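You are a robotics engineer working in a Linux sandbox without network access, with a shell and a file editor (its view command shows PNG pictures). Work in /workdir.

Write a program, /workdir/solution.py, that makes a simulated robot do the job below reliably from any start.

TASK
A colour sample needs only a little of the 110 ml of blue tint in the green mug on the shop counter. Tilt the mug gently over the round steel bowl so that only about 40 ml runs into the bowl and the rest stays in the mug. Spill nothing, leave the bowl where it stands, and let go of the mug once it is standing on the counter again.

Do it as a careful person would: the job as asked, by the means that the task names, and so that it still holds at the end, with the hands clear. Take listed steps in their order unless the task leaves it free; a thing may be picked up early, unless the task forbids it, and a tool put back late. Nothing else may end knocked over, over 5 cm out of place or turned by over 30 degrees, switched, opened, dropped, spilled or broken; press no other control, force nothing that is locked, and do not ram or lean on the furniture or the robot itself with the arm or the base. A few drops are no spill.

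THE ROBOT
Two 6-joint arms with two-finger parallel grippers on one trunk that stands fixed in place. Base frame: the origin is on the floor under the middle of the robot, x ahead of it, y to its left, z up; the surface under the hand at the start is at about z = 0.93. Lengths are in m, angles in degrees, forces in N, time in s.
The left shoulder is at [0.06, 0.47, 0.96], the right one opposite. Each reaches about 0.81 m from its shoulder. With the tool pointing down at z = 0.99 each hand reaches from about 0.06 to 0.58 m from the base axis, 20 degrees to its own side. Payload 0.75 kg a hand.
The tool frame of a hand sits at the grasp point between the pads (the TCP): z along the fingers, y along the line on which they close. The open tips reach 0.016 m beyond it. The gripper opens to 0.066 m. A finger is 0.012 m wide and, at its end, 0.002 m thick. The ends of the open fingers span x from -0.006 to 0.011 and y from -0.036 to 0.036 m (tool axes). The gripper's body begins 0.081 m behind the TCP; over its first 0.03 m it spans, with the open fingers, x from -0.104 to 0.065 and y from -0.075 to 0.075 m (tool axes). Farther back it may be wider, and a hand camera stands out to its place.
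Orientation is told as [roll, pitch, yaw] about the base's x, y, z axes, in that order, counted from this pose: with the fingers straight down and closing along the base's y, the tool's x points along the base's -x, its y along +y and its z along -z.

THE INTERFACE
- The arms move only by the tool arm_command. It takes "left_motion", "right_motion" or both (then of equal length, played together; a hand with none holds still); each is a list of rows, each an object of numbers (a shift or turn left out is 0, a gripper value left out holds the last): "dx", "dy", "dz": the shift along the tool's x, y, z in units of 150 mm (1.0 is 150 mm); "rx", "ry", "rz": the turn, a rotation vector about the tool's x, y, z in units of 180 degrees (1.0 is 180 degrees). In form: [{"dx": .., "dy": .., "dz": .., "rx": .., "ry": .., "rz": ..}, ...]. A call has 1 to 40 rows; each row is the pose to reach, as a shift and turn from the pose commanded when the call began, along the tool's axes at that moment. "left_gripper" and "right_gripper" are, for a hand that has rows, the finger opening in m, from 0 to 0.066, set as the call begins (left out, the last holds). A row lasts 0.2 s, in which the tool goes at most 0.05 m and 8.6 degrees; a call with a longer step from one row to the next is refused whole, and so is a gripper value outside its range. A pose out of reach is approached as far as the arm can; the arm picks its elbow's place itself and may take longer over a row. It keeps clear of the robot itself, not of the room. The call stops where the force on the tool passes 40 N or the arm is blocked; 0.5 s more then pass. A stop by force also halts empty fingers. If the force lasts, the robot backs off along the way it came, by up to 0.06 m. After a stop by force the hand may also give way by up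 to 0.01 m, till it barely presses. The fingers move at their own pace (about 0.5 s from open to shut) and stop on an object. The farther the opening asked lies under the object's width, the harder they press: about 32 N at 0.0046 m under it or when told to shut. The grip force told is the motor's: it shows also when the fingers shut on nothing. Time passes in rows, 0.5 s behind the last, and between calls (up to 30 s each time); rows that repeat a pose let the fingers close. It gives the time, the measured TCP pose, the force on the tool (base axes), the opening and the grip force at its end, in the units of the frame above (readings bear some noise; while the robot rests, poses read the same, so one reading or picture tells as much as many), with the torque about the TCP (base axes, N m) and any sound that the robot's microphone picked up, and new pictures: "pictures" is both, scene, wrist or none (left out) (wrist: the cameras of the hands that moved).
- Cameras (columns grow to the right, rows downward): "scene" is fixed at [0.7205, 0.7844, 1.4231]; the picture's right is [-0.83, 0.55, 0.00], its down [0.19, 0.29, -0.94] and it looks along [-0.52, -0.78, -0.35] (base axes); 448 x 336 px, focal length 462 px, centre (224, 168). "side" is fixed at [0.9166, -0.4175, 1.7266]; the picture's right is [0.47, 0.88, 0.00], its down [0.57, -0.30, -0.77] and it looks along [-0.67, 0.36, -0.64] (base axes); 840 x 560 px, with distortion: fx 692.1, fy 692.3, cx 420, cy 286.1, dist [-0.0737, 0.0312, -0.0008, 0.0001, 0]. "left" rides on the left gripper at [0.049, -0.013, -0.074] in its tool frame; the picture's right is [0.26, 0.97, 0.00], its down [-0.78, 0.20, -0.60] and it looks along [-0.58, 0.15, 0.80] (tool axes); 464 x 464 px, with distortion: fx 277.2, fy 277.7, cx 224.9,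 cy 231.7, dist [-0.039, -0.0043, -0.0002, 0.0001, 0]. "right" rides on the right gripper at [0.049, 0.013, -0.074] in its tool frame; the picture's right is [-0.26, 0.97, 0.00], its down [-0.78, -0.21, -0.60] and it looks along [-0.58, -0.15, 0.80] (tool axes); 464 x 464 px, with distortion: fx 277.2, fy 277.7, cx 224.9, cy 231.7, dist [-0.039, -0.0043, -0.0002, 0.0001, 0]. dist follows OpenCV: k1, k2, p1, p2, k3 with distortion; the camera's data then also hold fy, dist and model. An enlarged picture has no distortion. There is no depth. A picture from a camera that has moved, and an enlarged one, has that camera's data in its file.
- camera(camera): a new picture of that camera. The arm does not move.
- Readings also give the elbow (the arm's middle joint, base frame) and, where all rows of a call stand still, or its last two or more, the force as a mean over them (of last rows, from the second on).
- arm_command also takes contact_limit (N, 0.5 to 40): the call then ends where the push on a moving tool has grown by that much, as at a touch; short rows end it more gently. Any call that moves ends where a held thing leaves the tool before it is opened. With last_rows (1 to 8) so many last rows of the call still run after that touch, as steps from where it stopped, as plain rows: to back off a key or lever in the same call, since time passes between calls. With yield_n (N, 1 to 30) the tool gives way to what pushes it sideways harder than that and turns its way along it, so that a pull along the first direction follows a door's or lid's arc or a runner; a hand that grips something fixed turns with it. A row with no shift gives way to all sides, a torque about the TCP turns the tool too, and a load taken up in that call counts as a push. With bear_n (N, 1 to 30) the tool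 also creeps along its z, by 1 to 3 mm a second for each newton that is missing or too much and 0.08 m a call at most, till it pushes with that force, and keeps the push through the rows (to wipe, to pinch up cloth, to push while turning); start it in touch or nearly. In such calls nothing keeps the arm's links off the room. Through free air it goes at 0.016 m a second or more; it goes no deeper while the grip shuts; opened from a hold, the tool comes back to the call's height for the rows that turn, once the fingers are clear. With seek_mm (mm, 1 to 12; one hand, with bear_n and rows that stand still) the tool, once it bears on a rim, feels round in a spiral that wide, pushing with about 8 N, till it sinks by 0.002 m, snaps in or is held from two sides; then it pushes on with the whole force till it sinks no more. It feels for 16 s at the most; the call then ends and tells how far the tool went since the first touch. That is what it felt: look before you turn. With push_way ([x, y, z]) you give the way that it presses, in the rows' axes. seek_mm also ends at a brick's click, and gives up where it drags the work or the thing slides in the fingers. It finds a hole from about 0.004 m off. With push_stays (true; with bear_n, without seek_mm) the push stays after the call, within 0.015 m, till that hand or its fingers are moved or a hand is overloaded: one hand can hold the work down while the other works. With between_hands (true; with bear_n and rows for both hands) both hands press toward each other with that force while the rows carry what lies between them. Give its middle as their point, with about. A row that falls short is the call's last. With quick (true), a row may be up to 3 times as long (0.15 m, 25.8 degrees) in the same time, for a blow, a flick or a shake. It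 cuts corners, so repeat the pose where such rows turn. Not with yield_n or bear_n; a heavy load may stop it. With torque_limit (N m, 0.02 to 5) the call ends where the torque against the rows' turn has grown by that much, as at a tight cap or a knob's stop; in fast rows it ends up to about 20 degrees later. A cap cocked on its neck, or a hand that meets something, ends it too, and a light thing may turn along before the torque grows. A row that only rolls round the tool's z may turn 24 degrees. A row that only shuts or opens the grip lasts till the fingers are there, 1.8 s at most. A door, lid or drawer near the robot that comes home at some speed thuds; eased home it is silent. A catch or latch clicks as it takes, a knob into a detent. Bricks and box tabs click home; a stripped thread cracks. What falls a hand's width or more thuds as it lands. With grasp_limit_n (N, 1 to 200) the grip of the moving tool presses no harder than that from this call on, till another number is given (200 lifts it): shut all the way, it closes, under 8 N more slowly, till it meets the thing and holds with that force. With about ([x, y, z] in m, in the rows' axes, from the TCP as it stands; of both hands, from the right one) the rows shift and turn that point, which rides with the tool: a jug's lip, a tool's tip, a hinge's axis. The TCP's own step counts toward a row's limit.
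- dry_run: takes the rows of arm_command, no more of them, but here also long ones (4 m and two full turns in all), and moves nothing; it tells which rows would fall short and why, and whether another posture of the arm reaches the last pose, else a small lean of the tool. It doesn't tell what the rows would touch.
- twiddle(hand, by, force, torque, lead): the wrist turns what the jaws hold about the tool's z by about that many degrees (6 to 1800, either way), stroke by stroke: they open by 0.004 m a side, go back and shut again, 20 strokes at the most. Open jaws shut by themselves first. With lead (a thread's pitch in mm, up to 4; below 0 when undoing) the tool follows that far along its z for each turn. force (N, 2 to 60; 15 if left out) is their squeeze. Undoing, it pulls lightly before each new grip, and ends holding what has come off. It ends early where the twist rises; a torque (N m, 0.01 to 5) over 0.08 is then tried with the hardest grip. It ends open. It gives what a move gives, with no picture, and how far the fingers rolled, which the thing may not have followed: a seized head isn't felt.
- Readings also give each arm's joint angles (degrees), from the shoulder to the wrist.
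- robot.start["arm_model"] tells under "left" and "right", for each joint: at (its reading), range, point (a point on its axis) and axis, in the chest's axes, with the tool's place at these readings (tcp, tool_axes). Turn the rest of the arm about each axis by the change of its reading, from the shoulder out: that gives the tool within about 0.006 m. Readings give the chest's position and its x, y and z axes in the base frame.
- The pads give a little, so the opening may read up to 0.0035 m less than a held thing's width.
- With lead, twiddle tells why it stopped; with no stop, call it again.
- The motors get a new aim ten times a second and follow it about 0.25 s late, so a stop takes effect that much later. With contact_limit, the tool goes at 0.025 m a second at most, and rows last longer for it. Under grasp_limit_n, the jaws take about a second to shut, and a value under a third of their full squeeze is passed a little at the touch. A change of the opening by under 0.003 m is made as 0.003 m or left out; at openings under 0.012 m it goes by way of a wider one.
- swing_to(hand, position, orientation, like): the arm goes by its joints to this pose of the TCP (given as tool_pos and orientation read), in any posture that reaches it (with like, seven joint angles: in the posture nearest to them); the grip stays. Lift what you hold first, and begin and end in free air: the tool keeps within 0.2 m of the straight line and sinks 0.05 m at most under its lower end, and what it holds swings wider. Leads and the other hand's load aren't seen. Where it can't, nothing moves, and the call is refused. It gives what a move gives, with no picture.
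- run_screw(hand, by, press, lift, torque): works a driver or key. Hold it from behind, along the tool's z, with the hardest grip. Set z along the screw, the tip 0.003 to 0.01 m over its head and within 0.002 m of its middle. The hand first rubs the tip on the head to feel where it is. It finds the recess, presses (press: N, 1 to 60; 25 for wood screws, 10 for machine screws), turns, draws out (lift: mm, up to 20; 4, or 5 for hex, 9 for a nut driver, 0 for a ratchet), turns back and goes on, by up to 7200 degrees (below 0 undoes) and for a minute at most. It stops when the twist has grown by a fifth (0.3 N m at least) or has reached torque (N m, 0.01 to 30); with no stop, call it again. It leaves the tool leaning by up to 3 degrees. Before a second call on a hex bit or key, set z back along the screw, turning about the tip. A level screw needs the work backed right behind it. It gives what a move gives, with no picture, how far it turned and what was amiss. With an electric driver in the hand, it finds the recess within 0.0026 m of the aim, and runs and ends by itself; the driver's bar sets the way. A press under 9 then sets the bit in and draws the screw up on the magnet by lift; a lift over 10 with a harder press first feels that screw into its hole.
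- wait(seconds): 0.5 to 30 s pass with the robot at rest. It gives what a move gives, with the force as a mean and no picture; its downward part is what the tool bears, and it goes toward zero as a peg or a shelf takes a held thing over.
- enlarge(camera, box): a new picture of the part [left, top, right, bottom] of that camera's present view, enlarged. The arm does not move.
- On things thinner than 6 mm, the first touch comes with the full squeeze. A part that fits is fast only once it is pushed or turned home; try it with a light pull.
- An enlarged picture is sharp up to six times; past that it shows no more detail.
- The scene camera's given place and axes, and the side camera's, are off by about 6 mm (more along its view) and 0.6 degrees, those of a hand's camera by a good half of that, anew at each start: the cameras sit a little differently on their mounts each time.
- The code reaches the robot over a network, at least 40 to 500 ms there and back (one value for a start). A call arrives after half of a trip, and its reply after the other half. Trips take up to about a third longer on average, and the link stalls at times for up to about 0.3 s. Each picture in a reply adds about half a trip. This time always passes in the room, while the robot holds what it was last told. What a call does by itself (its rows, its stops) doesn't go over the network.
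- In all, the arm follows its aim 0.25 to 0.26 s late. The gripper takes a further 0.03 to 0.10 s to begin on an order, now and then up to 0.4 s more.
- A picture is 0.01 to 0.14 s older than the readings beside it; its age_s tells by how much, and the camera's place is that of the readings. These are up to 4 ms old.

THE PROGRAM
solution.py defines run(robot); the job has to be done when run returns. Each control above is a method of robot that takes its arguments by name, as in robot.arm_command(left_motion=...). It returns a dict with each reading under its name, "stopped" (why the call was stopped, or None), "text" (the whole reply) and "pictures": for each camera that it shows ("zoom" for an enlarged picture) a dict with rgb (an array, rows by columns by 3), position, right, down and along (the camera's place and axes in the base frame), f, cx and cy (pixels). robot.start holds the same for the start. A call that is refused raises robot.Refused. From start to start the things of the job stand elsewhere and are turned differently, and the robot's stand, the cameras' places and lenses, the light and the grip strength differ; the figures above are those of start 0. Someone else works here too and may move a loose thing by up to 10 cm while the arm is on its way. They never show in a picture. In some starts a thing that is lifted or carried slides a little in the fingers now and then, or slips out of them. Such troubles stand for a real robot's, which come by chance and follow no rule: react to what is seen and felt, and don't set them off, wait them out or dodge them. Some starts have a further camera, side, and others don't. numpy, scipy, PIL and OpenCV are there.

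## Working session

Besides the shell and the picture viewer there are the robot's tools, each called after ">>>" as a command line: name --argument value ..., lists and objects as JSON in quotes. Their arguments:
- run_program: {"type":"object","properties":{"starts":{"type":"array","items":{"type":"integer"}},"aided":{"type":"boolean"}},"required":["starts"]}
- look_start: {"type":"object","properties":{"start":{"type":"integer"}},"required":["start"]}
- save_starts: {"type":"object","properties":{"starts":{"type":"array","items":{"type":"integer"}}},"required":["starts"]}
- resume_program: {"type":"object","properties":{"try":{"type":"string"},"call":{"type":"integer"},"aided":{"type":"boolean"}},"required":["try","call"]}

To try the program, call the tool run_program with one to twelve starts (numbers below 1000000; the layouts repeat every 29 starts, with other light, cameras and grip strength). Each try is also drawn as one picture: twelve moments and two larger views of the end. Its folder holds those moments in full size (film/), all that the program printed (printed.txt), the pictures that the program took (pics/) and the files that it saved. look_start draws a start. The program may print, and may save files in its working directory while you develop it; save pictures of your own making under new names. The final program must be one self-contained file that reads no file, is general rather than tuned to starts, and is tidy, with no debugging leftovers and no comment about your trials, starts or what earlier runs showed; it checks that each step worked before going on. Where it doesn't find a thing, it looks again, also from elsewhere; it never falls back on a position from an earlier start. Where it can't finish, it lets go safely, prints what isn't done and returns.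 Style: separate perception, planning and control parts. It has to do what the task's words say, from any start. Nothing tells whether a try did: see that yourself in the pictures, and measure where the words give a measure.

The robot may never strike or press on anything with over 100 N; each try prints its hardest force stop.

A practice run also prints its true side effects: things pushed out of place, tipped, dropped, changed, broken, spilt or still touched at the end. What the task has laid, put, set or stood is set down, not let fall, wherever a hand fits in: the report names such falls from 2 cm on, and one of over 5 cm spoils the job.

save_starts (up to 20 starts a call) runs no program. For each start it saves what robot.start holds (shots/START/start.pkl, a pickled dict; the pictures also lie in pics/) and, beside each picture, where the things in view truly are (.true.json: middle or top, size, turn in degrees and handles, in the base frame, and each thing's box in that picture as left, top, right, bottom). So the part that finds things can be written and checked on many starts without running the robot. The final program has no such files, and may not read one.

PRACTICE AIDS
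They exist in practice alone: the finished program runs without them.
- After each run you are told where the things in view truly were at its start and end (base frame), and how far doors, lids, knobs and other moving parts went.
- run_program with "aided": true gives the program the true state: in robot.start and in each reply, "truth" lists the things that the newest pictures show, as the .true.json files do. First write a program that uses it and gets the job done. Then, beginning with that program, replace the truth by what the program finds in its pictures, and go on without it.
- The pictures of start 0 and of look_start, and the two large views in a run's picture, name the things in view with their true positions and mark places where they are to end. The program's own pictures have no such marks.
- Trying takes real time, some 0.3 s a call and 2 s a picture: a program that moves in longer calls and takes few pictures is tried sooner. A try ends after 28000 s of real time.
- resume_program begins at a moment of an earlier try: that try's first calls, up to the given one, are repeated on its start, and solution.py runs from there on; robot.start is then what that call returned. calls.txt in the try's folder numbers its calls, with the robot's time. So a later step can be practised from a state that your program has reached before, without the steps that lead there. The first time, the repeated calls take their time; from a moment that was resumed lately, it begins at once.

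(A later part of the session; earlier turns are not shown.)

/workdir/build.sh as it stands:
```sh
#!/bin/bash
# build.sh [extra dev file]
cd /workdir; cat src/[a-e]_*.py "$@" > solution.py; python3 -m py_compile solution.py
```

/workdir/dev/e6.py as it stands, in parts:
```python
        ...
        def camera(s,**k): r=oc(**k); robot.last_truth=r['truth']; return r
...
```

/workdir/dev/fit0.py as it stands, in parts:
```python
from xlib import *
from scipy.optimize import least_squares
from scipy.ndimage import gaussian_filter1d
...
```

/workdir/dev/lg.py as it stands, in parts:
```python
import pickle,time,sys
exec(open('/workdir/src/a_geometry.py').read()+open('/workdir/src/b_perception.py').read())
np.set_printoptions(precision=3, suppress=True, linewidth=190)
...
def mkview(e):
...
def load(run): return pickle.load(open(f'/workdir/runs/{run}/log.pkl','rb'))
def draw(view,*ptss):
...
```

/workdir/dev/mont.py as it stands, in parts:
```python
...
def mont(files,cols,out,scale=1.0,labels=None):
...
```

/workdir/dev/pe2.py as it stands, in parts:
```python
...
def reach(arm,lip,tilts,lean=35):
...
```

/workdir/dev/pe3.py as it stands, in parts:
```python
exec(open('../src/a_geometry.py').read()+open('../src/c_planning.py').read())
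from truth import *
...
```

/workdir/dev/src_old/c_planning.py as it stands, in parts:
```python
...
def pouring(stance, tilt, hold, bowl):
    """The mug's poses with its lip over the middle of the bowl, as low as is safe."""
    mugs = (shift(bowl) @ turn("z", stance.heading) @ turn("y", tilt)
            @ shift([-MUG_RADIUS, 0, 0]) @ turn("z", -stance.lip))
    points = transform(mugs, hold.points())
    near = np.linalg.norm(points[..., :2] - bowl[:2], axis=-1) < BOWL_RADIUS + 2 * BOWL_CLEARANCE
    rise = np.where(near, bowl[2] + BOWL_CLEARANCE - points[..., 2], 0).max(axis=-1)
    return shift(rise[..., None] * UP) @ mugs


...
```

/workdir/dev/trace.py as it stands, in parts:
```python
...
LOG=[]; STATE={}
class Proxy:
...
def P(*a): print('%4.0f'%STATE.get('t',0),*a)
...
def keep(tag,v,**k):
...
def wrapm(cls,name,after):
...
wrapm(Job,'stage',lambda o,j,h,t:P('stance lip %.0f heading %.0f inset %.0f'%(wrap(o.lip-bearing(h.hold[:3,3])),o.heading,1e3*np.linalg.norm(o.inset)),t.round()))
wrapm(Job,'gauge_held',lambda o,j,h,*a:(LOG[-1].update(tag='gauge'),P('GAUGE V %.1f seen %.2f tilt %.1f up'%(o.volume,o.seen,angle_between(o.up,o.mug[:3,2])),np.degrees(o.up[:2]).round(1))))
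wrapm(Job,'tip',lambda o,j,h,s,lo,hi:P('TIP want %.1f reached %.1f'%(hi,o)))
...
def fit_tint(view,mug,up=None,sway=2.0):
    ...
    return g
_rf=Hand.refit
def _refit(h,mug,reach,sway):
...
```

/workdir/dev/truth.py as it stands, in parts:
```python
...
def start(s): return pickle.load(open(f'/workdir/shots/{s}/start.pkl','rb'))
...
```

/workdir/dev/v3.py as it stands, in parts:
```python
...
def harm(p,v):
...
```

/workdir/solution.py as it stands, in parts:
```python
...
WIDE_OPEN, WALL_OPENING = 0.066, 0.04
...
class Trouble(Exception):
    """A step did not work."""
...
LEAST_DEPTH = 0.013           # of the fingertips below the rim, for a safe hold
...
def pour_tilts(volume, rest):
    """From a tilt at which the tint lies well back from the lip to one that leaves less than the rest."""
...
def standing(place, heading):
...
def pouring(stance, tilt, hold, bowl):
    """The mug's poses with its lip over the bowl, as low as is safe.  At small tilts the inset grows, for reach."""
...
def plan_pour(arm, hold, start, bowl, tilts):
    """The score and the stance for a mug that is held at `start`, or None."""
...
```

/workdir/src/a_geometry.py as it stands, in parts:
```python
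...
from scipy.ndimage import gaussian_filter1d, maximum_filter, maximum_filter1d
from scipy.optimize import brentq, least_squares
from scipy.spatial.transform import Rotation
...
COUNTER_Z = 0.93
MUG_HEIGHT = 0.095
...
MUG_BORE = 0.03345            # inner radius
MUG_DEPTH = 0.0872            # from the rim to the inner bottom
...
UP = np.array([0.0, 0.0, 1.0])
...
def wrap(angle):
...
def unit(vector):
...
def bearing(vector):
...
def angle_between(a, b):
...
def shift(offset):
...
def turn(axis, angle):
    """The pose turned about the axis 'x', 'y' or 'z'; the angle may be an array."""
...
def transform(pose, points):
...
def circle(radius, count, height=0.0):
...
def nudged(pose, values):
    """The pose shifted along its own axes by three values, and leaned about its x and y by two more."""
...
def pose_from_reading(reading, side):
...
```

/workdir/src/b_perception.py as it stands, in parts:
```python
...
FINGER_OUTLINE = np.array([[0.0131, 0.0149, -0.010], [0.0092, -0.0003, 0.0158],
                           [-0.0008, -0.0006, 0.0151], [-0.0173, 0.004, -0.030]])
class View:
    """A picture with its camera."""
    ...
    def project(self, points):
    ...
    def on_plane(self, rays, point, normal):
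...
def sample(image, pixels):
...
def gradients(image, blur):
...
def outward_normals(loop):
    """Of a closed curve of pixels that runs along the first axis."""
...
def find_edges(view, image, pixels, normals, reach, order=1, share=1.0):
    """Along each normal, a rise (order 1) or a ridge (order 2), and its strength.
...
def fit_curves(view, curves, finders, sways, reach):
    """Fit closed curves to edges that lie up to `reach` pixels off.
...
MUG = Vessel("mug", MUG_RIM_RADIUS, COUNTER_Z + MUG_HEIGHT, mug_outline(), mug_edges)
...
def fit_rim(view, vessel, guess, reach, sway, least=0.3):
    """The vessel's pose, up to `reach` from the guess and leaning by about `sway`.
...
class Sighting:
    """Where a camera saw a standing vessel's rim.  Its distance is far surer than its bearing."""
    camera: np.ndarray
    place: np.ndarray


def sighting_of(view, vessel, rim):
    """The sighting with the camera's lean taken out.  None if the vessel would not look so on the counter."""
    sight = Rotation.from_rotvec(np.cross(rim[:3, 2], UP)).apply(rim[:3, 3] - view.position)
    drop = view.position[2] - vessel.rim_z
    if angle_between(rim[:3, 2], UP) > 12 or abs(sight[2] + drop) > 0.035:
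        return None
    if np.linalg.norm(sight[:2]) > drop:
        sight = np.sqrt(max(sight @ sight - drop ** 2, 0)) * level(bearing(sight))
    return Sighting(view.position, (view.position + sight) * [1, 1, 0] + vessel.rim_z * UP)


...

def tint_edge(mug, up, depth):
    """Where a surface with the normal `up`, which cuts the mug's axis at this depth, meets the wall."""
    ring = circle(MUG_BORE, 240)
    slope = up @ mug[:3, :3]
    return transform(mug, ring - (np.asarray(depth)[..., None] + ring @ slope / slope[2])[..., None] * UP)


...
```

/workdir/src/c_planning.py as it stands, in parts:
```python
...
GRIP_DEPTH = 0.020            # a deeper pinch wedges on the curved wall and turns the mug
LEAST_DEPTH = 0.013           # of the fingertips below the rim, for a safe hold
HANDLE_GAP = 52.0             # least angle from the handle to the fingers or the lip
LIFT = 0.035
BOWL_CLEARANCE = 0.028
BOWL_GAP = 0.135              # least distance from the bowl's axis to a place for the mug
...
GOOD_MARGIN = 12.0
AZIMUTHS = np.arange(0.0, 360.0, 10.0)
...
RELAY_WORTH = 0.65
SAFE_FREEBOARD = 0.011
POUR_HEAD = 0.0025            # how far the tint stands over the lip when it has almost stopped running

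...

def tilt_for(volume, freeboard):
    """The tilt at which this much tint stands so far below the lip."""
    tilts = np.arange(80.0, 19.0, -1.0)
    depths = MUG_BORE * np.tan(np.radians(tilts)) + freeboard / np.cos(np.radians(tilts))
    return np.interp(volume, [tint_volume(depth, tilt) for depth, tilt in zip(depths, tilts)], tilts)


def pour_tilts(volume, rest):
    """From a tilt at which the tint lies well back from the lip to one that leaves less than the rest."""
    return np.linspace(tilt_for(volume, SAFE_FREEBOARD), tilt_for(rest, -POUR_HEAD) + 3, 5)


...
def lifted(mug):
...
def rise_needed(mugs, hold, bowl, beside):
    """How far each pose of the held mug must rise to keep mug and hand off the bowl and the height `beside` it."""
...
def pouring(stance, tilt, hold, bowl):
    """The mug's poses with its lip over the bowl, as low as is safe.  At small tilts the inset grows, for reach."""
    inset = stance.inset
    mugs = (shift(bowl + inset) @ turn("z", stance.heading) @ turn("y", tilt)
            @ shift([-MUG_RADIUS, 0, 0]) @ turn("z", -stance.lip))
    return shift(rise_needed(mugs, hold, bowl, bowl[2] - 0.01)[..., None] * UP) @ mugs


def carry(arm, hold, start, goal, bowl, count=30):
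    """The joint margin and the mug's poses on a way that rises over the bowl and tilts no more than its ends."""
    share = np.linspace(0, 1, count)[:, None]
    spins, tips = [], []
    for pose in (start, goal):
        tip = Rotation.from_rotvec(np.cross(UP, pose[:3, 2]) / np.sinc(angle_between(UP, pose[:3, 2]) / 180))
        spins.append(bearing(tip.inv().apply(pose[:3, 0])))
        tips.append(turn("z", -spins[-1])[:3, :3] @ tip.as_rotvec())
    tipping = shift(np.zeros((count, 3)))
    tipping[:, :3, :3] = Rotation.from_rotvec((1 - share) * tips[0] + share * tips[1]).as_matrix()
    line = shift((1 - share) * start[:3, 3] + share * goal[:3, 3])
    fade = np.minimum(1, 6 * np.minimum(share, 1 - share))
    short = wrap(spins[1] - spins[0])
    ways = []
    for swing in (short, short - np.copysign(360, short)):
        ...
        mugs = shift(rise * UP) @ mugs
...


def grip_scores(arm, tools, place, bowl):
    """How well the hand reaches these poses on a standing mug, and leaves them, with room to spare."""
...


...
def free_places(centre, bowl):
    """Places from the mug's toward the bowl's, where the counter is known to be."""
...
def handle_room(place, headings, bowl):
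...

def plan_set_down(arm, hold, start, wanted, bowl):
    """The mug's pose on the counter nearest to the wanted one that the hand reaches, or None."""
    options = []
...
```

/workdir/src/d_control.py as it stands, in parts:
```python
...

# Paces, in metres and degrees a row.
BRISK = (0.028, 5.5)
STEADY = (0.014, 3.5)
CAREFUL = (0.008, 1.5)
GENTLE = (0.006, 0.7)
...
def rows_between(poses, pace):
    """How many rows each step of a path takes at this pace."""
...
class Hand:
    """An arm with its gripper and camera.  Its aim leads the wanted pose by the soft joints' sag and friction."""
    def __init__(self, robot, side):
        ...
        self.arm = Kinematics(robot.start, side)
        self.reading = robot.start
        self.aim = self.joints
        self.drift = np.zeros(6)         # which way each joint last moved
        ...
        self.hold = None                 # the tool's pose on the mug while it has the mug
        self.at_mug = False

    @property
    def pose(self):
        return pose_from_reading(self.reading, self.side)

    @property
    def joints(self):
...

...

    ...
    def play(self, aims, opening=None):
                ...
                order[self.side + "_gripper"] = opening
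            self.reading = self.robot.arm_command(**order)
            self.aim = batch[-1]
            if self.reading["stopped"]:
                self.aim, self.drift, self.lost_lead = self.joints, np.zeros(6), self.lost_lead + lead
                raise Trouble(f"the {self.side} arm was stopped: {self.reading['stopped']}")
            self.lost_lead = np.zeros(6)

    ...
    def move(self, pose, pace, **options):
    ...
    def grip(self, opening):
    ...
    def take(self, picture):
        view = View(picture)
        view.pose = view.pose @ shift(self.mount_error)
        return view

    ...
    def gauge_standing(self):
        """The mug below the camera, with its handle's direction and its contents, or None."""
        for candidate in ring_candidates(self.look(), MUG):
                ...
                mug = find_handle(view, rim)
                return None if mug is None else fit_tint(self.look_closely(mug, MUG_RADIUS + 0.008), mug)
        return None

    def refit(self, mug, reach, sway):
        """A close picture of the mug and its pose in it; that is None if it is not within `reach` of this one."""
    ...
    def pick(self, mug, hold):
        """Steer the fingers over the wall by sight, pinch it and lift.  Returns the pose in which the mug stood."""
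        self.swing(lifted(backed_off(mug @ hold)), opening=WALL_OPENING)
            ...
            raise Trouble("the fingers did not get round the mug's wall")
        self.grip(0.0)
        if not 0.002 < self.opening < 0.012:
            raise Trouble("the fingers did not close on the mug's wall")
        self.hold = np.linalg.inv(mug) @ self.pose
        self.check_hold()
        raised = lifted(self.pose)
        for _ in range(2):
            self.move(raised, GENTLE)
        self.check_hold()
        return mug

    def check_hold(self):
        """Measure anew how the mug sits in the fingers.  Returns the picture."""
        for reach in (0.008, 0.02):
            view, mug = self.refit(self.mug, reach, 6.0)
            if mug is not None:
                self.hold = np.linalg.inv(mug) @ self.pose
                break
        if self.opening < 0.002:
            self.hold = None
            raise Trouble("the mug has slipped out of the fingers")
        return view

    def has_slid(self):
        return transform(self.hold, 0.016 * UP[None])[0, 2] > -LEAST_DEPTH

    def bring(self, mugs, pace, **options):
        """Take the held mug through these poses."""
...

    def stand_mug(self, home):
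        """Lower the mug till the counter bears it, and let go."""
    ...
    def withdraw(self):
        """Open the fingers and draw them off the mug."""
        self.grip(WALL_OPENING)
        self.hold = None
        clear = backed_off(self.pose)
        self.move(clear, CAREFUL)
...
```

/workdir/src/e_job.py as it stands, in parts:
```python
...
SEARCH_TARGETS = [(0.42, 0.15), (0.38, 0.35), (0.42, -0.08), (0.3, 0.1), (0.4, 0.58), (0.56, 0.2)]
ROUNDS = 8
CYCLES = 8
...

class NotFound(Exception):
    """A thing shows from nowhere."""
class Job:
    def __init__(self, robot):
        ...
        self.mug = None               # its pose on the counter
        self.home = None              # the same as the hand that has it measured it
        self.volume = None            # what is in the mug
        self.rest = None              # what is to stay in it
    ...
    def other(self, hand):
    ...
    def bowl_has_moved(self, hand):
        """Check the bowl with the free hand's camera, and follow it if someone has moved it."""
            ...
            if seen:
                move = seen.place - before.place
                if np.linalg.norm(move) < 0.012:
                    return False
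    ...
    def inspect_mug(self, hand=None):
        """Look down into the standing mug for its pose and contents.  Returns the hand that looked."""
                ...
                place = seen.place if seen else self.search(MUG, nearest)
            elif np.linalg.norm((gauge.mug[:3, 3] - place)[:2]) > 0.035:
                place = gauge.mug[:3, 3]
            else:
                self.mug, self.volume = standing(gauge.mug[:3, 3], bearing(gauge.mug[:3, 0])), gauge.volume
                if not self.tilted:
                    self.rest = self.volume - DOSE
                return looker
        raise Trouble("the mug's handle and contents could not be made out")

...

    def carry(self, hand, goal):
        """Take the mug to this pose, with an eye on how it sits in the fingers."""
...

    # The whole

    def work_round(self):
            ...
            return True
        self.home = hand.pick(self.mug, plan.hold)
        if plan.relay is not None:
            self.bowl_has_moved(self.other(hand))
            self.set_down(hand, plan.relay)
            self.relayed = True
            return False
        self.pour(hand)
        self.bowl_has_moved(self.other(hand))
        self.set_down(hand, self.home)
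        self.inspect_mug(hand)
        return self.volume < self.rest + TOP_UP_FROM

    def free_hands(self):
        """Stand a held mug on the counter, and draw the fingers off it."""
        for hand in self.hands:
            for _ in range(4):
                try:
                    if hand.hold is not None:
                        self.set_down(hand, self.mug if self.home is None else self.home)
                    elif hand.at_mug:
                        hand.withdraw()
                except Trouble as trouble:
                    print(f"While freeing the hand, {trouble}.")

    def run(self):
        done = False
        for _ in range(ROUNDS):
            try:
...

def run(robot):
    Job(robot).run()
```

```bash
cd /workdir && cp -r src dev/src_v2 && python3 - <<'E'
p='src/b_perception.py'; s=open(p).read()
s=s[:s.index('def tint_edge(mug')]+'''# The tint's surface is told by its normal `up` and its `head`, the height over the lowest point of the inner rim.

def tint_volume(tilt, head):
    across = np.linspace(-0.995, 0.995, 200)
    tilt, head = np.radians(tilt)[..., None], np.asarray(head)[..., None]
    column = MUG_DEPTH + (head - (1 + across) * MUG_BORE * np.sin(tilt)) / np.cos(tilt)
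    return 1e6 * np.pi * MUG_BORE ** 2 * np.average(column.clip(0), axis=-1, weights=np.sqrt(1 - across ** 2))


def head_for(volume, tilt):
    heads = np.linspace(-0.09, 0.03, 241)
    return np.interp(volume, tint_volume(tilt, heads), heads)


def tilt_for(volume, head):
    tilts = np.arange(86.0, 19.0, -0.5)
    return np.interp(volume, tint_volume(tilts, head), tilts)


def tint_edge(mug, up, head):
    """Where the surface meets the wall."""
    ring = circle(MUG_BORE, 240)
    slope = up @ mug[:3, :3]
    rise = np.asarray(head)[..., None] - MUG_BORE * np.hypot(*slope[:2]) - ring @ slope
    return transform(mug, ring + (rise / slope[2])[..., None] * UP)


def shows_inside(view, mug, points):
    """Whether points of the inner wall show through the mug's mouth."""
    centre, axis = mug[:3, 3], mug[:3, 2]
    mouth = np.linalg.norm(view.on_plane(points - view.position, centre, axis) - centre, axis=-1)
    return (mouth < MUG_BORE - 0.001) & (np.abs((centre - points) @ axis - MUG_DEPTH / 2) < MUG_DEPTH / 2 - 0.004)


def past_finger(view, mug, tool, opening, points):
    """Whether points show clear of the finger that is in the mug."""
    side = np.sign((mug - tool)[:3, 3] @ tool[:3, 1])
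    edge = transform(tool, (FINGER_OUTLINE[:2] + [0, opening / 2, 0]) * [1, side, 1]) - view.position
    normal = unit(np.cross(*edge))
    return unit(points - view.position) @ normal * np.sign(normal @ tool[:3, 0]) > 0.03


def lining_shade(view):
    """High on the white lining, low on the dark blue tint."""
    return view.rgb[..., :2].mean(axis=2) - 0.5 * view.rgb[..., 2]


def likeliest_head(view, mug, up, heads, shows):
    points = tint_edge(mug, up, heads).swapaxes(0, 1)
    pixels = view.project(points)
    normals = outward_normals(pixels)
    dx, dy = (sample(slope, pixels) for slope in gradients(np.log(lining_shade(view).clip(0) + 8), 2.5))
    rise = dx * normals[..., 0] + dy * normals[..., 1] - 2 * np.abs(dx * normals[..., 1] - dy * normals[..., 0])
    return heads[(rise.clip(0, 0.1) * shows(points)).sum(axis=0).argmax()]


def fit_standing_tint(view, mug):
    """The pose of a standing mug whose rim was found, and the volume in it.  None if no edge of tint shows."""
    shade = lining_shade(view)

    def shows(points):
        return shows_inside(view, mug, points)

    def edges(view, points, pixels, normals, reach):
        found, strength = find_edges(view, shade, pixels, normals, reach, share=0.4)
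        darker = sample(shade, found - 3 * normals) < 0.85 * sample(shade, found + 3 * normals)
        return found, (strength > 1) & darker & shows(points)

    def curves(values):
        pose = nudged(mug, values)
        return transform(pose, MUG.outline), tint_edge(pose, pose[:3, 2], head + values[5])

    head = likeliest_head(view, mug, mug[:3, 2], np.arange(-MUG_DEPTH, -0.03, 0.0005), shows)
    values, seen = fit_curves(view, curves, [mug_edges, edges], [0.05] * 3 + [5.0] * 2 + [0.05], 12)
    return (nudged(mug, values), float(tint_volume(0.0, head + values[5]))) if seen[1] > 0.08 else None


def fit_tilted_tint(view, mug, tool, opening, up, sway, heads):
    """The surface in a held mug: its normal, within about `sway` of `up`, and its head.  None if no edge shows."""
    shade = np.log(lining_shade(view).clip(0) + 8)

    def shows(points):
        return shows_inside(view, mug, points) & past_finger(view, mug, tool, opening, points)

    def edges(view, points, pixels, normals, reach):
        found, strength = find_edges(view, shade, pixels, normals, reach, share=0.6)
        darker = sample(shade, found + 4 * normals) - sample(shade, found - 4 * normals) > 0.15
        return found, (strength > 0.02) & darker & shows(points)

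    def surface(values):
        return (turn("x", values[1]) @ turn("y", values[2]))[:3, :3] @ up, head + values[0]

    head = likeliest_head(view, mug, up, heads, shows)
    values, (seen,) = fit_curves(view, lambda trial: [tint_edge(mug, *surface(trial))], [edges], [0.05, sway, sway], 14)
    return surface(values) if seen > 0.03 else None
'''
s=s.replace('''    camera: np.ndarray
    place: np.ndarray
''','''    camera: np.ndarray
    place: np.ndarray
    raw_place: np.ndarray     # as seen, which is steadier for telling a move
''').replace("* [1, 1, 0] + vessel.rim_z * UP)","* [1, 1, 0] + vessel.rim_z * UP, rim[:3, 3])")
open(p,'w').write(s)

p='src/a_geometry.py'; s=open(p).read()
s=s.replace("import brentq, least_squares","import least_squares")
open(p,'w').write(s)

p='src/c_planning.py'; s=open(p).read()
a=s.index('def tilt_for'); b=s.index('def pour_tilts'); s=s[:a]+s[b:]
s=s.replace("tilt_for(volume, SAFE_FREEBOARD), tilt_for(rest, -POUR_HEAD) + 3","tilt_for(volume, SAFE_HEAD), tilt_for(rest, POUR_HEAD) + 3")
s=s.replace("SAFE_FREEBOARD = 0.011\n","SAFE_HEAD = -0.011            # of the tint as the mug arrives over the bowl\n")
s=s.replace("# how far the tint stands over the lip when it has almost stopped running","# from which the tint runs")
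s=s.replace("LEAST_DEPTH = 0.013 ","LEAST_DEPTH = 0.024 ").replace("LIFT = 0.035","LIFT = 0.025")
s=s.replace('''as low as is safe.  At small tilts the inset grows, for reach."""
    inset = stance.inset
    mugs = (shift(bowl + inset)''','''as low as is safe."""
    mugs = (shift(bowl + stance.inset)''')
a=s.index('def carry('); b=s.index('def grip_scores')
s=s[:a]+'''def spin_and_tip(mug):
    """A pose's turn about the vertical, and the rotation vector that then tips it, in the turned axes."""
    tip = Rotation.from_rotvec(np.cross(UP, mug[:3, 2]) / np.sinc(angle_between(UP, mug[:3, 2]) / 180))
    spin = bearing(tip.inv().apply(mug[:3, 0]))
    return spin, turn("z", -spin)[:3, :3] @ tip.as_rotvec()


def carry(arm, hold, start, goal, bowl, count=36):
    """The joint margin and the mug's poses on a way that rises over the bowl.

    Away from the bowl the mug is kept low and upright as far as the arm can, so that a slip does no harm.
    """
    backward = start[2, 3] > goal[2, 3]
    low, high = (goal, start) if backward else (start, goal)
    (low_spin, low_tip), (high_spin, high_tip) = spin_and_tip(low), spin_and_tip(high)
    way, short = (high - low)[:3, 3], wrap(high_spin - low_spin)
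    share = np.linspace(0, 1, count)[:, None]
    fade = np.minimum(1, 6 * np.minimum(share, 1 - share))
    open_share = 1 - BOWL_GAP / max(np.linalg.norm(way[:2]), BOWL_GAP)
    best = None
    for flat_share in open_share * np.array([1.0, 0.6, 0.0]):
        late = np.clip((share - flat_share) / (1 - flat_share), 0, 1)
        tips = shift(np.zeros((count, 3)))
        tips[:, :3, :3] = Rotation.from_rotvec((1 - late) * low_tip + late * high_tip).as_matrix()
        line = shift(low[:3, 3] + way * np.hstack([share, share, late]))
        for swing in (short, short - np.copysign(360, short)):
            mugs = line @ turn("z", low_spin + swing * share[:, 0]) @ tips
            rise = np.maximum(rise_needed(mugs, hold, bowl, min(low[2, 3] - MUG_HEIGHT, COUNTER_Z + LIFT)), 0)[:, None]
            rise = np.maximum(rise, fade * gaussian_filter1d(maximum_filter1d(rise, 5, axis=0), 1.2, axis=0))
            mugs = shift(rise * UP) @ mugs
            margin = arm.margin(mugs @ hold)
            if not best or margin > best[0] + 1 and (best[0] <= 0 or swing == short):
                best = margin, mugs[::-1] if backward else mugs
        if best[0] > GOOD_MARGIN / 3:
            break
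    return best


'''+s[b:]
a=s.index('def plan_set_down')
s=s[:a]+'''def plan_set_down(arm, hold, start, home, near, bowl):
    """A pose for the mug between its home and the bowl that the hand reaches, as close as may be to `near`."""
    options = []
    turns = wrap(AZIMUTHS)
    for place in free_places(home[:3, 3], bowl):
        mugs = shift(place - home[:3, 3]) @ home @ turn("z", turns)
        headings = bearing(mugs[:, :3, 0])
        scores = np.minimum(grip_scores(arm, mugs @ hold, place, bowl), handle_room(place, headings, bowl))
        costs = (200 * np.linalg.norm((place - near[:3, 3])[:2]) + np.abs(wrap(headings - spin_and_tip(near)[0])) / 10
                 - scores.clip(max=2))
        options += [(cost, mug) for cost, score, mug in zip(costs, scores, mugs) if score > -3]
    for _, mug in sorted(options, key=lambda option: option[0])[:30]:
        if carry(arm, hold, start, lifted(mug), bowl)[0] > min(arm.margin((start @ hold)[None]), 0) - 3:
            return mug
    return home
'''
open(p,'w').write(s)
E
cd dev && python3 pe.py "[(24,.020),(20,.022)]"
cat > f2.py <<'E'
from lg import *
from truth import start
ims=[]
for run,s in(('016_start29',29),('016_start5',5),('016_start14',14)):
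    S=start(s); cam=np.linalg.inv(pose_from_reading(S,'left'))@View(S['pictures']['left']).pose
    log=[e for e in load(run) if e['tag'] in('pre','top','back','low')]
    M=np.linalg.inv(log[2]['pose'])@fit_rim(mkview(log[2]),MUG,log[2]['mug'],0.005,4.0); up=UP; out=''
    for k,e in list(enumerate(log))[2:]:
        v=mkview(e); mug=v.pose@M; tool=e['tool']@np.linalg.inv(e['tool']@cam)@v.pose@np.linalg.inv(cam) if 0 else None
        e0=log[2]; tool=v.pose@np.linalg.inv(e0['pose'])@e0['tool']
        t=time.time(); r=fit_tilted_tint(v,mug,tool,0.0065,up,3.0 if k==2 else 0.01,np.arange(-.035,.012,.0003))
        if r is None: out+=' None'; continue
        u,h=r; tilt=angle_between(u,mug[:3,2])
        if k==2: up=u; off=head_for(e['V0'],tilt)-h; out+='V0 %.1f off %.1f tilt %.1f true %d |'%(e['V0'],off*1e3,tilt,e['truth']['tilt'])
        if e['tag']!='top': out+=' %.1f'%tint_volume(tilt,h+off)
        if k in(2,14,22,28):
            p=tint_edge(mug,u,h); ok=shows_inside(v,mug,p); f=past_finger(v,mug,tool,0.0065,p)
            side=np.sign((mug-tool)[:3,3]@tool[:3,1]); ed=transform(tool,(FINGER_OUTLINE[:2]+[0,.00325,0])*[1,side,1])
            ims.append(draw(v,v.project(p[ok&f]),v.project(p[ok&~f]),v.project(ed[1]+np.linspace(0,1.6,30)[:,None]*(ed[0]-ed[1]))))
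    print(out,'%.2fs'%(time.time()-t))
mont(ims,4,'/workdir/dev/m1.png',0.6)
E
python3 f2.py
```

```text
24 0.02 0:L9.5 1:L8.9 2:L12.0 3:L11.8 4:L7.8>R13.6 5:L13.0 6:L12.7 7:L6.4>L3.6 8:L7.7>R13.3 9:L11.2 10:L12.8 11:L12.0 12:L11.0 13:L12.9 14:L13.3 15:L12.5 16:L7.8>R13.6 17:L11.9 18:L12.0 19:L11.7 20:L7.8>R13.5 21:L5.9 22:L12.3 23:L8.7 24:L12.9 25:L10.4 26:L7.4>R13.3 27:L7.7>R12.9 28:L12.5 7
20 0.022 0:L8.9 1:L7.8>R13.5 2:L11.9 3:L10.4 4:L7.7>R12.1 5:L12.6 6:L12.4 7:L5.5>L8.5 8:L7.7>R13.2 9:L11.6 10:L12.5 11:L11.7 12:L10.2 13:L12.6 14:L13.1 15:L12.2 16:L7.8>R13.3 17:L11.8 18:L7.6>L11.5 19:L10.2 20:L7.8>R13.4 21:L2.8>L4.0 22:L11.8 23:L7.2 24:L12.9 25:L10.0 26:L5.0>R7.9 27:L5.6>R7.0 28:L10.9 9
V0 85.4 off 2.0 tilt 62.9 true 60 | 85.3 86.3 87.0 86.4 79.1 69.1 None 56.5 None None 49.4 None None 41.2 None None 33.9 32.6 0.04s
V0 76.6 off 1.3 tilt 65.7 true 63 | 76.6 77.8 75.7 69.5 58.2 50.5 43.6 None None 34.0 None None None None None None 23.0 0.05s
V0 88.2 off 1.4 tilt 61.3 true 59 | 88.2 89.1 88.6 88.2 82.9 74.7 65.5 None 55.7 None None 47.8 None None 40.8 45.0 0.12s
```

View /workdir/dev/m1.png

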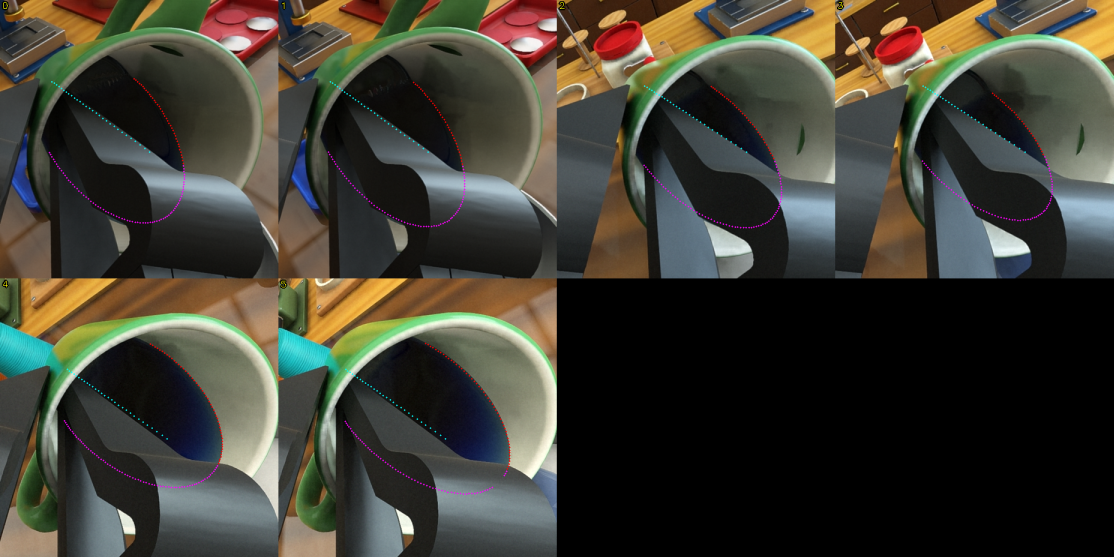

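```bash
cd /workdir && python3 - <<'E'
p='src/b_perception.py'; s=open(p).read()
s=s.replace('''def tint_edge(mug, up, head):
    """Where the surface meets the wall."""
    ring = circle(MUG_BORE, 240)''','''def tint_edge(mug, up, head, count=240):
    """Where the surface meets the wall."""
    ring = circle(MUG_BORE, count)''')
s=s.replace("    points = tint_edge(mug, up, heads).swapaxes(0, 1)","    points = tint_edge(mug, up, heads, 480).swapaxes(0, 1)")
s=s.replace('''    values, (seen,) = fit_curves(view, lambda trial: [tint_edge(mug, *surface(trial))], [edges], [0.05, sway, sway], 14)
    return surface(values) if seen > 0.03 else None''','''    values, (seen,) = fit_curves(view, lambda trial: [tint_edge(mug, *surface(trial), 900)], [edges],
                                 [0.05, sway, sway], 14)
    return surface(values) if seen > 0.01 else None''')
open(p,'w').write(s)
E
cd dev; cat > f3.py <<'E'
from lg import *
from truth import start
for run,s,end in(('016_start29',29,24.5),('016_start5',5,14.0),('016_start14',14,36.3)):
  log=[e for e in load(run) if e['tag'] in('pre','top','back','low')]; e0=log[2]
  M=np.linalg.inv(e0['pose'])@fit_rim(mkview(e0),MUG,e0['mug'],0.005,4.0)
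  for sway in(3.0,0.01):
    up=UP; R=[]
    for k,e in list(enumerate(log))[2:]:
        v=mkview(e); mug=v.pose@M; tool=v.pose@np.linalg.inv(e0['pose'])@e0['tool']
        r=fit_tilted_tint(v,mug,tool,0.0065,up,sway if k==2 else 0.01,np.arange(-.035,.012,.0003))
        if r is None: R.append((np.nan,np.nan)); continue
        u,h=r; R.append((angle_between(u,mug[:3,2]),h))
        if k==2: up=u
    R=np.array(R)
    for bias in((0,2.4,4) if sway>1 else (1.3,)):
        t=R[:,0]-bias; off=head_for(e0['V0'],t[0])-R[0,1]; V=tint_volume(t,R[:,1]+off)
        print(run,'sway',sway,'bias',bias,'end',end,'top',V[2:-1:3].round(1),'back',V[3::3].round(1)[[0,1,-3,-2,-1]],'head',((R[:,1]+off)[2:-1:3]*1e3).round(1)[2:])
E
python3 f3.py
```

```text
016_start29 sway 3.0 bias 0 end 24.5 top [85.4 85.9 84.9 79.  69.9 58.9 52.5 44.9 37.6] back [86.2 86.9 49.3 41.5 34.3] head [5.2 5.9 5.8 6.1 6.1 6.1 6. ]
016_start29 sway 3.0 bias 2.4 end 24.5 top [84.6 84.6 83.1 76.7 67.5 56.1 49.3 41.3 33.5] back [86.6 86.9 49.  41.2 33.9] head [2.8 3.5 3.5 3.7 3.7 3.7 3.6]
016_start29 sway 3.0 bias 4 end 24.5 top [84.2 83.9 82.1 75.6 66.2 54.7 47.9 39.8 31.9] back [86.7 86.9 48.9 41.1 33.7] head [1.2 1.9 1.8 2.  2.1 2.1 2. ]
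016_start29 sway 0.01 bias 1.3 end 24.5 top [84.9 84.9 83.2 76.2 67.1 55.1 47.8 39.2 31.6] back [86.5 86.8 47.7 39.5 32. ] head [2.6 3.2 3.2 3.3 3.2 3.1 3. ]
016_start5 sway 3.0 bias 0 end 14.0 top [75.9 74.3 68.5 56.6 49.2 42.7 34.2  nan  nan] back [77.8 75.8 34.1 26.1 20.5] head [4.4 4.5 4.4 4.4 4.4 nan nan]
016_start5 sway 3.0 bias 2.4 end 14.0 top [75.1 73.  67.  54.8 47.4 40.7 31.9  nan  nan] back [78.3 76.  34.2 26.3 20.7] head [2.1 2.1 2.  2.1 2.  nan nan]
016_start5 sway 3.0 bias 4 end 14.0 top [74.7 72.3 66.2 54.  46.5 39.8 31.   nan  nan] back [78.5 76.1 34.3 26.5 20.8] head [0.4 0.5 0.4 0.4 0.4 nan nan]
016_start5 sway 0.01 bias 1.3 end 14.0 top [76.4 72.5 65.5 55.8 48.5 40.  31.4  nan  nan] back [78.9 76.9 34.  25.4 19.4] head [0.5 1.1 1.  0.7 0.7 nan nan]
016_start14 sway 3.0 bias 0 end 36.3 top [87.1 87.4 88.1 84.8 76.5 69.  59.4 52.9 44.1] back [89.1 88.7 55.8 47.8 39.8] head [4.7 5.7 6.  6.1 6.  6.  5.8]
016_start14 sway 3.0 bias 2.4 end 36.3 top [86.3 86.1 86.3 82.5 73.9 66.2 56.3 49.7 40.6] back [89.4 88.7 55.1 47.  39. ] head [2.2 3.3 3.5 3.7 3.5 3.6 3.4]
016_start14 sway 3.0 bias 4 end 36.3 top [85.9 85.5 85.4 81.3 72.6 64.8 54.9 48.1 39. ] back [89.6 88.8 54.8 46.7 38.7] head [0.6 1.6 1.9 2.  1.9 1.9 1.7]
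016_start14 sway 0.01 bias 1.3 end 36.3 top [87.4 88.  88.3 84.5 75.8 68.  58.4 50.8 42.1] back [90.2 90.5 59.3 50.7 40.9] head [3.  4.1 4.3 4.4 4.3 4.2 4.1]
```

```bash
cd /workdir && python3 - <<'E'
p='src/d_control.py'; s=open(p).read()
def rep(a,b):
    global s
    assert a in s,a
    s=s.replace(a,b)
rep('''        self.reading = robot.start
        self.aim = self.joints''','''        self.read(robot.start)
        self.aim = self.joints''')
rep('''    @property
    def pose(self):
        return pose_from_reading(self.reading, self.side)

''','''    def read(self, reply):
        self.pose, self.opening = pose_from_reading(reply, self.side), reply[self.side + "_width"]

''')
rep('''    @property
    def opening(self):
        return self.reading[self.side + "_width"]

''','')
rep('''            self.reading = self.robot.arm_command(**order)
            self.aim = batch[-1]
            if self.reading["stopped"]:''','''            reply = self.robot.arm_command(**order)
            self.read(reply)
            self.aim = batch[-1]
            if reply["stopped"]:''')
rep("{self.reading['stopped']}","{reply['stopped']}")
rep('''        view = View(picture)
        view.pose = view.pose @ shift(self.mount_error)''','''        """The picture as a view.  Its camera's place also tells where the hand has settled."""
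        view = View(picture)
        self.pose = view.pose @ np.linalg.inv(self.camera.pose)
        view.pose = view.pose @ shift(self.mount_error)''')
rep('''        """The mug below the camera, with its handle's direction and its contents, or None."""''','''        """The pose of the mug below the camera and the volume in it, or None."""''')
rep("else fit_tint(self","else fit_standing_tint(self")
a=s.index('        self.grip(0.0)\n        if not 0.002'); b=s.index('    def bring(')
s=s[:a]+'''        self.grip(0.0)
        if not EMPTY_OPENING < self.opening < 0.013:
            raise Trouble("the fingers did not close on the mug's wall")
        self.hold = np.linalg.inv(mug) @ self.pose
        self.check_hold()
        self.home = standing(self.mug[:3, 3], bearing(mug[:3, 0]))
        self.home[:3, :3], self.home[2, 3] = mug[:3, :3], mug[2, 3]
        for _ in range(2):
            self.move(lifted(self.home) @ self.hold, GENTLE)
            self.check_hold()

    def check_hold(self):
        """Measure anew how the mug sits in the fingers.  Returns the picture."""
        if self.opening < EMPTY_OPENING:
            self.hold = None
            raise Trouble("the mug has slipped out of the fingers")
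        for slide, reach in ((0.0, 0.008), (0.008, 0.016), (0.024, 0.016)):
            view, mug = self.refit(self.mug @ shift(-slide * UP), reach, 6.0)
            if mug is not None:
                self.hold = np.linalg.inv(mug) @ self.pose
                return view
        return view

    def has_slid(self):
        return transform(self.hold, 0.016 * UP[None])[0, 2] > -LEAST_DEPTH

'''+s[b:]
rep("Steer the fingers over the wall by sight, pinch it and lift.  Returns the pose in which the mug stood.","Steer the fingers over the wall by sight, pinch it and lift.")
rep("        self.at_mug = False\n\n    def read","        self.home = None                 # the pose in which that mug stood, as this hand measured it\n        self.at_mug = False\n\n    def read")
rep('''        self.grip(WALL_OPENING)
        self.hold = None
        clear''','''        if self.opening > EMPTY_OPENING:
            self.grip(WALL_OPENING)
        self.hold = None
        clear''')
rep("# Paces, in","EMPTY_OPENING = 0.002\n\n# Paces, in")
s+='''

class Meter:
    """Follows the tint in the held mug by its edge on the wall, from a known volume on."""

    TILT_BIAS = 2.4      # by which the edge's shape overstates the tilt

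    def __init__(self, hand, volume):
        self.hand, self.volume = hand, volume
        self.hold, self.up = None, UP
        self.up, head = self.measure(3.0, 0.012)
        self.offset = head_for(volume, self.tilt) - head

    def measure(self, sway, reach):
        """The surface's normal and head.  The mug's place in the fingers counts as fixed unless it has jumped."""
        for _ in range(3):
            view = self.hand.check_hold()
            if self.hold is None or rows_between(np.array([self.hold, self.hand.hold]), (0.001, 1.5))[0] > 1:
                self.hold = self.hand.hold
            mug = self.hand.pose @ np.linalg.inv(self.hold)
            self.tilt = angle_between(self.up, mug[:3, 2])
            heads = head_for(self.volume, self.tilt) + np.arange(-reach, reach, 0.0003)
            surface = fit_tilted_tint(view, mug, self.hand.pose, self.hand.opening, self.up, sway, heads)
            if surface:
                self.tilt = angle_between(surface[0], mug[:3, 2]) - self.TILT_BIAS
                return surface
        raise Trouble("the tint does not show in the held mug")

    def read(self):
        _, head = self.measure(0.01, 0.009)
        self.volume = float(tint_volume(self.tilt, head + self.offset))
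        return self.volume
'''
open(p,'w').write(s)

p='src/e_job.py'; s=open(p).read()
a=s.index('ROUNDS = 8'); b=s.index('class NotFound')
s=s[:a]+'''ROUNDS = 12
POUR_STEPS = 40
NEAR_HEAD = -0.003            # of the tint just before it runs
MOST_HEAD = 0.006             # beyond this it would gush
RUN_ON = 2.0                  # what still runs out while the mug is tilted back
TOP_UP_FROM = 6.0             # a shortfall in the standing mug for which it is taken up again


'''+s[b:]
rep("        self.home = None              # the same as the hand that has it measured it\n","")
rep('''                move = seen.place - before.place
                if np.linalg.norm(move) < 0.012:''','''                move = (seen.raw_place - before.raw_place) * [1, 1, 0]
                if np.linalg.norm(move) < 0.015:''')
rep('''            elif np.linalg.norm((gauge.mug[:3, 3] - place)[:2]) > 0.035:
                place = gauge.mug[:3, 3]
            else:
                self.mug, self.volume = standing(gauge.mug[:3, 3], bearing(gauge.mug[:3, 0])), gauge.volume
''','''                continue
            mug, volume = gauge
            aimed, place = place, mug[:3, 3]
            if np.linalg.norm((place - aimed)[:2]) < 0.035:
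                self.mug, self.volume = standing(place, bearing(mug[:3, 0])), volume
''')
rep('''raise Trouble("the mug's handle and contents could not be made out")''','''raise NotFound("the standing mug's handle and contents could not be made out")''')
a=s.index('    def carry(self'); b=s.index('    # The whole')
s=s[:a]+'''    def carry(self, hand, goal, firmly=True):
        """Take the mug to this pose, with an eye on how it sits in the fingers; `firmly` gives up if it has slid far."""
        _, mugs = carry(hand.arm, hand.hold, hand.mug, goal, self.bowl)
        rows = np.concatenate([[0], np.cumsum(rows_between(mugs @ hand.hold, STEADY))])
        ends = np.searchsorted(rows, np.linspace(0, rows[-1], int(rows[-1] / 9) + 2)).clip(max=len(mugs) - 1)
        for first, last in zip(ends, ends[1:]):
            if firmly and hand.has_slid():
                raise Trouble("the mug has slid in the fingers")
            if last > first:
                hand.bring(mugs[first:last + 1], STEADY)
                hand.check_hold()
        hand.move(goal @ hand.hold, GENTLE)

    def set_down(self, hand, home, near, firmly=False):
        spot = plan_set_down(hand.arm, hand.hold, hand.mug, home, near, self.bowl)
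        if rows_between(np.array([hand.mug, spot]), (0.04, 15.0))[0] > 1:
            self.carry(hand, lifted(spot), firmly)
        self.mug = standing(spot[:3, 3], bearing(spot[:3, 0]))
        hand.stand_mug(spot)

    # Pouring

    def stage(self, hand, tilts):
        """Bring the lip over the bowl at the first tilt.  Returns the stance."""
        self.bowl_has_moved(self.other(hand))
        for _ in range(3):
            plan = plan_pour(hand.arm, hand.hold, hand.mug, self.bowl, tilts)
            if not plan:
                break
            stance = plan[1]
            self.carry(hand, pouring(stance, tilts[0], hand.hold, self.bowl))
            reach = hand.arm.margin(pouring(stance, tilts[1:], hand.hold, self.bowl) @ hand.hold)
            if not self.bowl_has_moved(self.other(hand)) and reach > -4:
                return stance
        raise Trouble("the mug could not be brought over the bowl")

    def tilt_to(self, hand, stance, tilt, pace=GENTLE):
        if hand.has_slid():
            raise Trouble("the mug has slid in the fingers")
        hand.move(pouring(stance, tilt, hand.hold, self.bowl) @ hand.hold, pace)

    def pour(self, hand):
        """Tilt in ever smaller steps while the meter follows the tint, and tilt back when the rest is left."""
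        tilts = pour_tilts(self.volume, self.rest)
        stance = self.stage(hand, tilts)
        try:
            tilt = tilt_for(self.volume, NEAR_HEAD) - Meter(hand, self.volume).tilt
            tilt += angle_between(hand.mug[:3, 2], UP)
            self.tilted = True
            self.tilt_to(hand, stance, tilt)
            self.robot.wait(seconds=1.0)
            meter = Meter(hand, self.volume)
            for _ in range(POUR_STEPS):
                due = self.volume - self.rest
                if due < RUN_ON:
                    break
                step = max(np.clip((due - 7) / 9, 0.3, 2.5), 0.5 * (tilt_for(self.volume, POUR_HEAD) - meter.tilt))
                tilt += min(step, tilt_for(self.volume, MOST_HEAD) - meter.tilt)
                self.tilt_to(hand, stance, tilt)
                self.volume = meter.read()
        finally:
            if hand.hold is not None:
                back = np.linspace(angle_between(hand.mug[:3, 2], UP), tilts[0], 8)
                hand.bring(pouring(stance, back, hand.hold, self.bowl), CAREFUL)
        hand.check_hold()

'''+s[b:]
a=s.index('        self.home = hand.pick'); b=s.index('    def run(self)')
s=s[:a]+'''        hand.pick(self.mug, plan.hold)
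        if plan.relay is not None:
            self.bowl_has_moved(self.other(hand))
            relay = shift((hand.home[2, 3] - MUG.rim_z) * UP) @ plan.relay
            self.set_down(hand, relay, relay, firmly=True)
            self.relayed = True
            return False
        self.pour(hand)
        self.set_down(hand, hand.home, hand.home)
        self.inspect_mug(hand)
        return self.volume < self.rest + TOP_UP_FROM

    def free_hands(self):
        """Stand a held mug on the nearest free place of the counter, and draw the fingers off it."""
        for hand in self.hands:
            for _ in range(5):
                try:
                    if hand.hold is not None:
                        hand.grip(0.0)
                        hand.check_hold()
                        self.set_down(hand, hand.home, hand.mug)
                    elif hand.at_mug:
                        hand.withdraw()
                except Trouble as trouble:
                    print(f"While freeing the hand, {trouble}.")

'''+s[b:]
open(p,'w').write(s)

p='dev/trace.py'; s=open(p).read()
a=s.index("wrapm(Job,'gauge_held'"); b=s.index("_rf=Hand.refit")
s=s[:a]+'''def _ms(o,m,sway,reach):
    LOG[-1].update(tag='meter',sway=sway,Vin=m.volume,mhold=m.hold,opening=m.hand.opening,surf=o,mtilt=m.tilt)
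wrapm(Meter,'measure',_ms)
wrapm(Meter,'__init__',lambda o,m,*a:P('METER tilt %.1f offset %.1f up'%(m.tilt,m.offset*1e3),np.degrees(m.up[:2]).round(1)))
wrapm(Meter,'read',lambda o,m:P('V %.1f tilt %.1f head %.1f'%(o,m.tilt,1e3*head_for(o,m.tilt))))
_ft=fit_standing_tint
def fit_standing_tint(view,mug):
    g=_ft(view,mug); keep('stand',view,mug=mug,out=g)
    return g
'''+s[b:]
s=s[:s.index("def run(robot)")]+'''def run(robot):
    import io,contextlib
    f=io.StringIO(); j=Job(Proxy(robot))
    try:
        with contextlib.redirect_stdout(f): j.run()
    except Exception: f.write(traceback.format_exc())
    open('full.txt','w').write(f.getvalue()); pickle.dump(LOG,open('log.pkl','wb'))
    L=f.getvalue().splitlines(); last=None
    for l in L:
        w=l.split()
        if l[:4].strip().isdigit() and w[1]=='V': last=l; continue
        if l[:4].strip().isdigit() and w[1] not in('mug','plan','stance','BOWL'): continue
        if last: print(last); last=None
        print(l[:130])
'''
open(p,'w').write(s)
E
./build.sh dev/trace.py && python3 -m pyflakes solution.py 2>/dev/null | head
```

```text
(no output)
```

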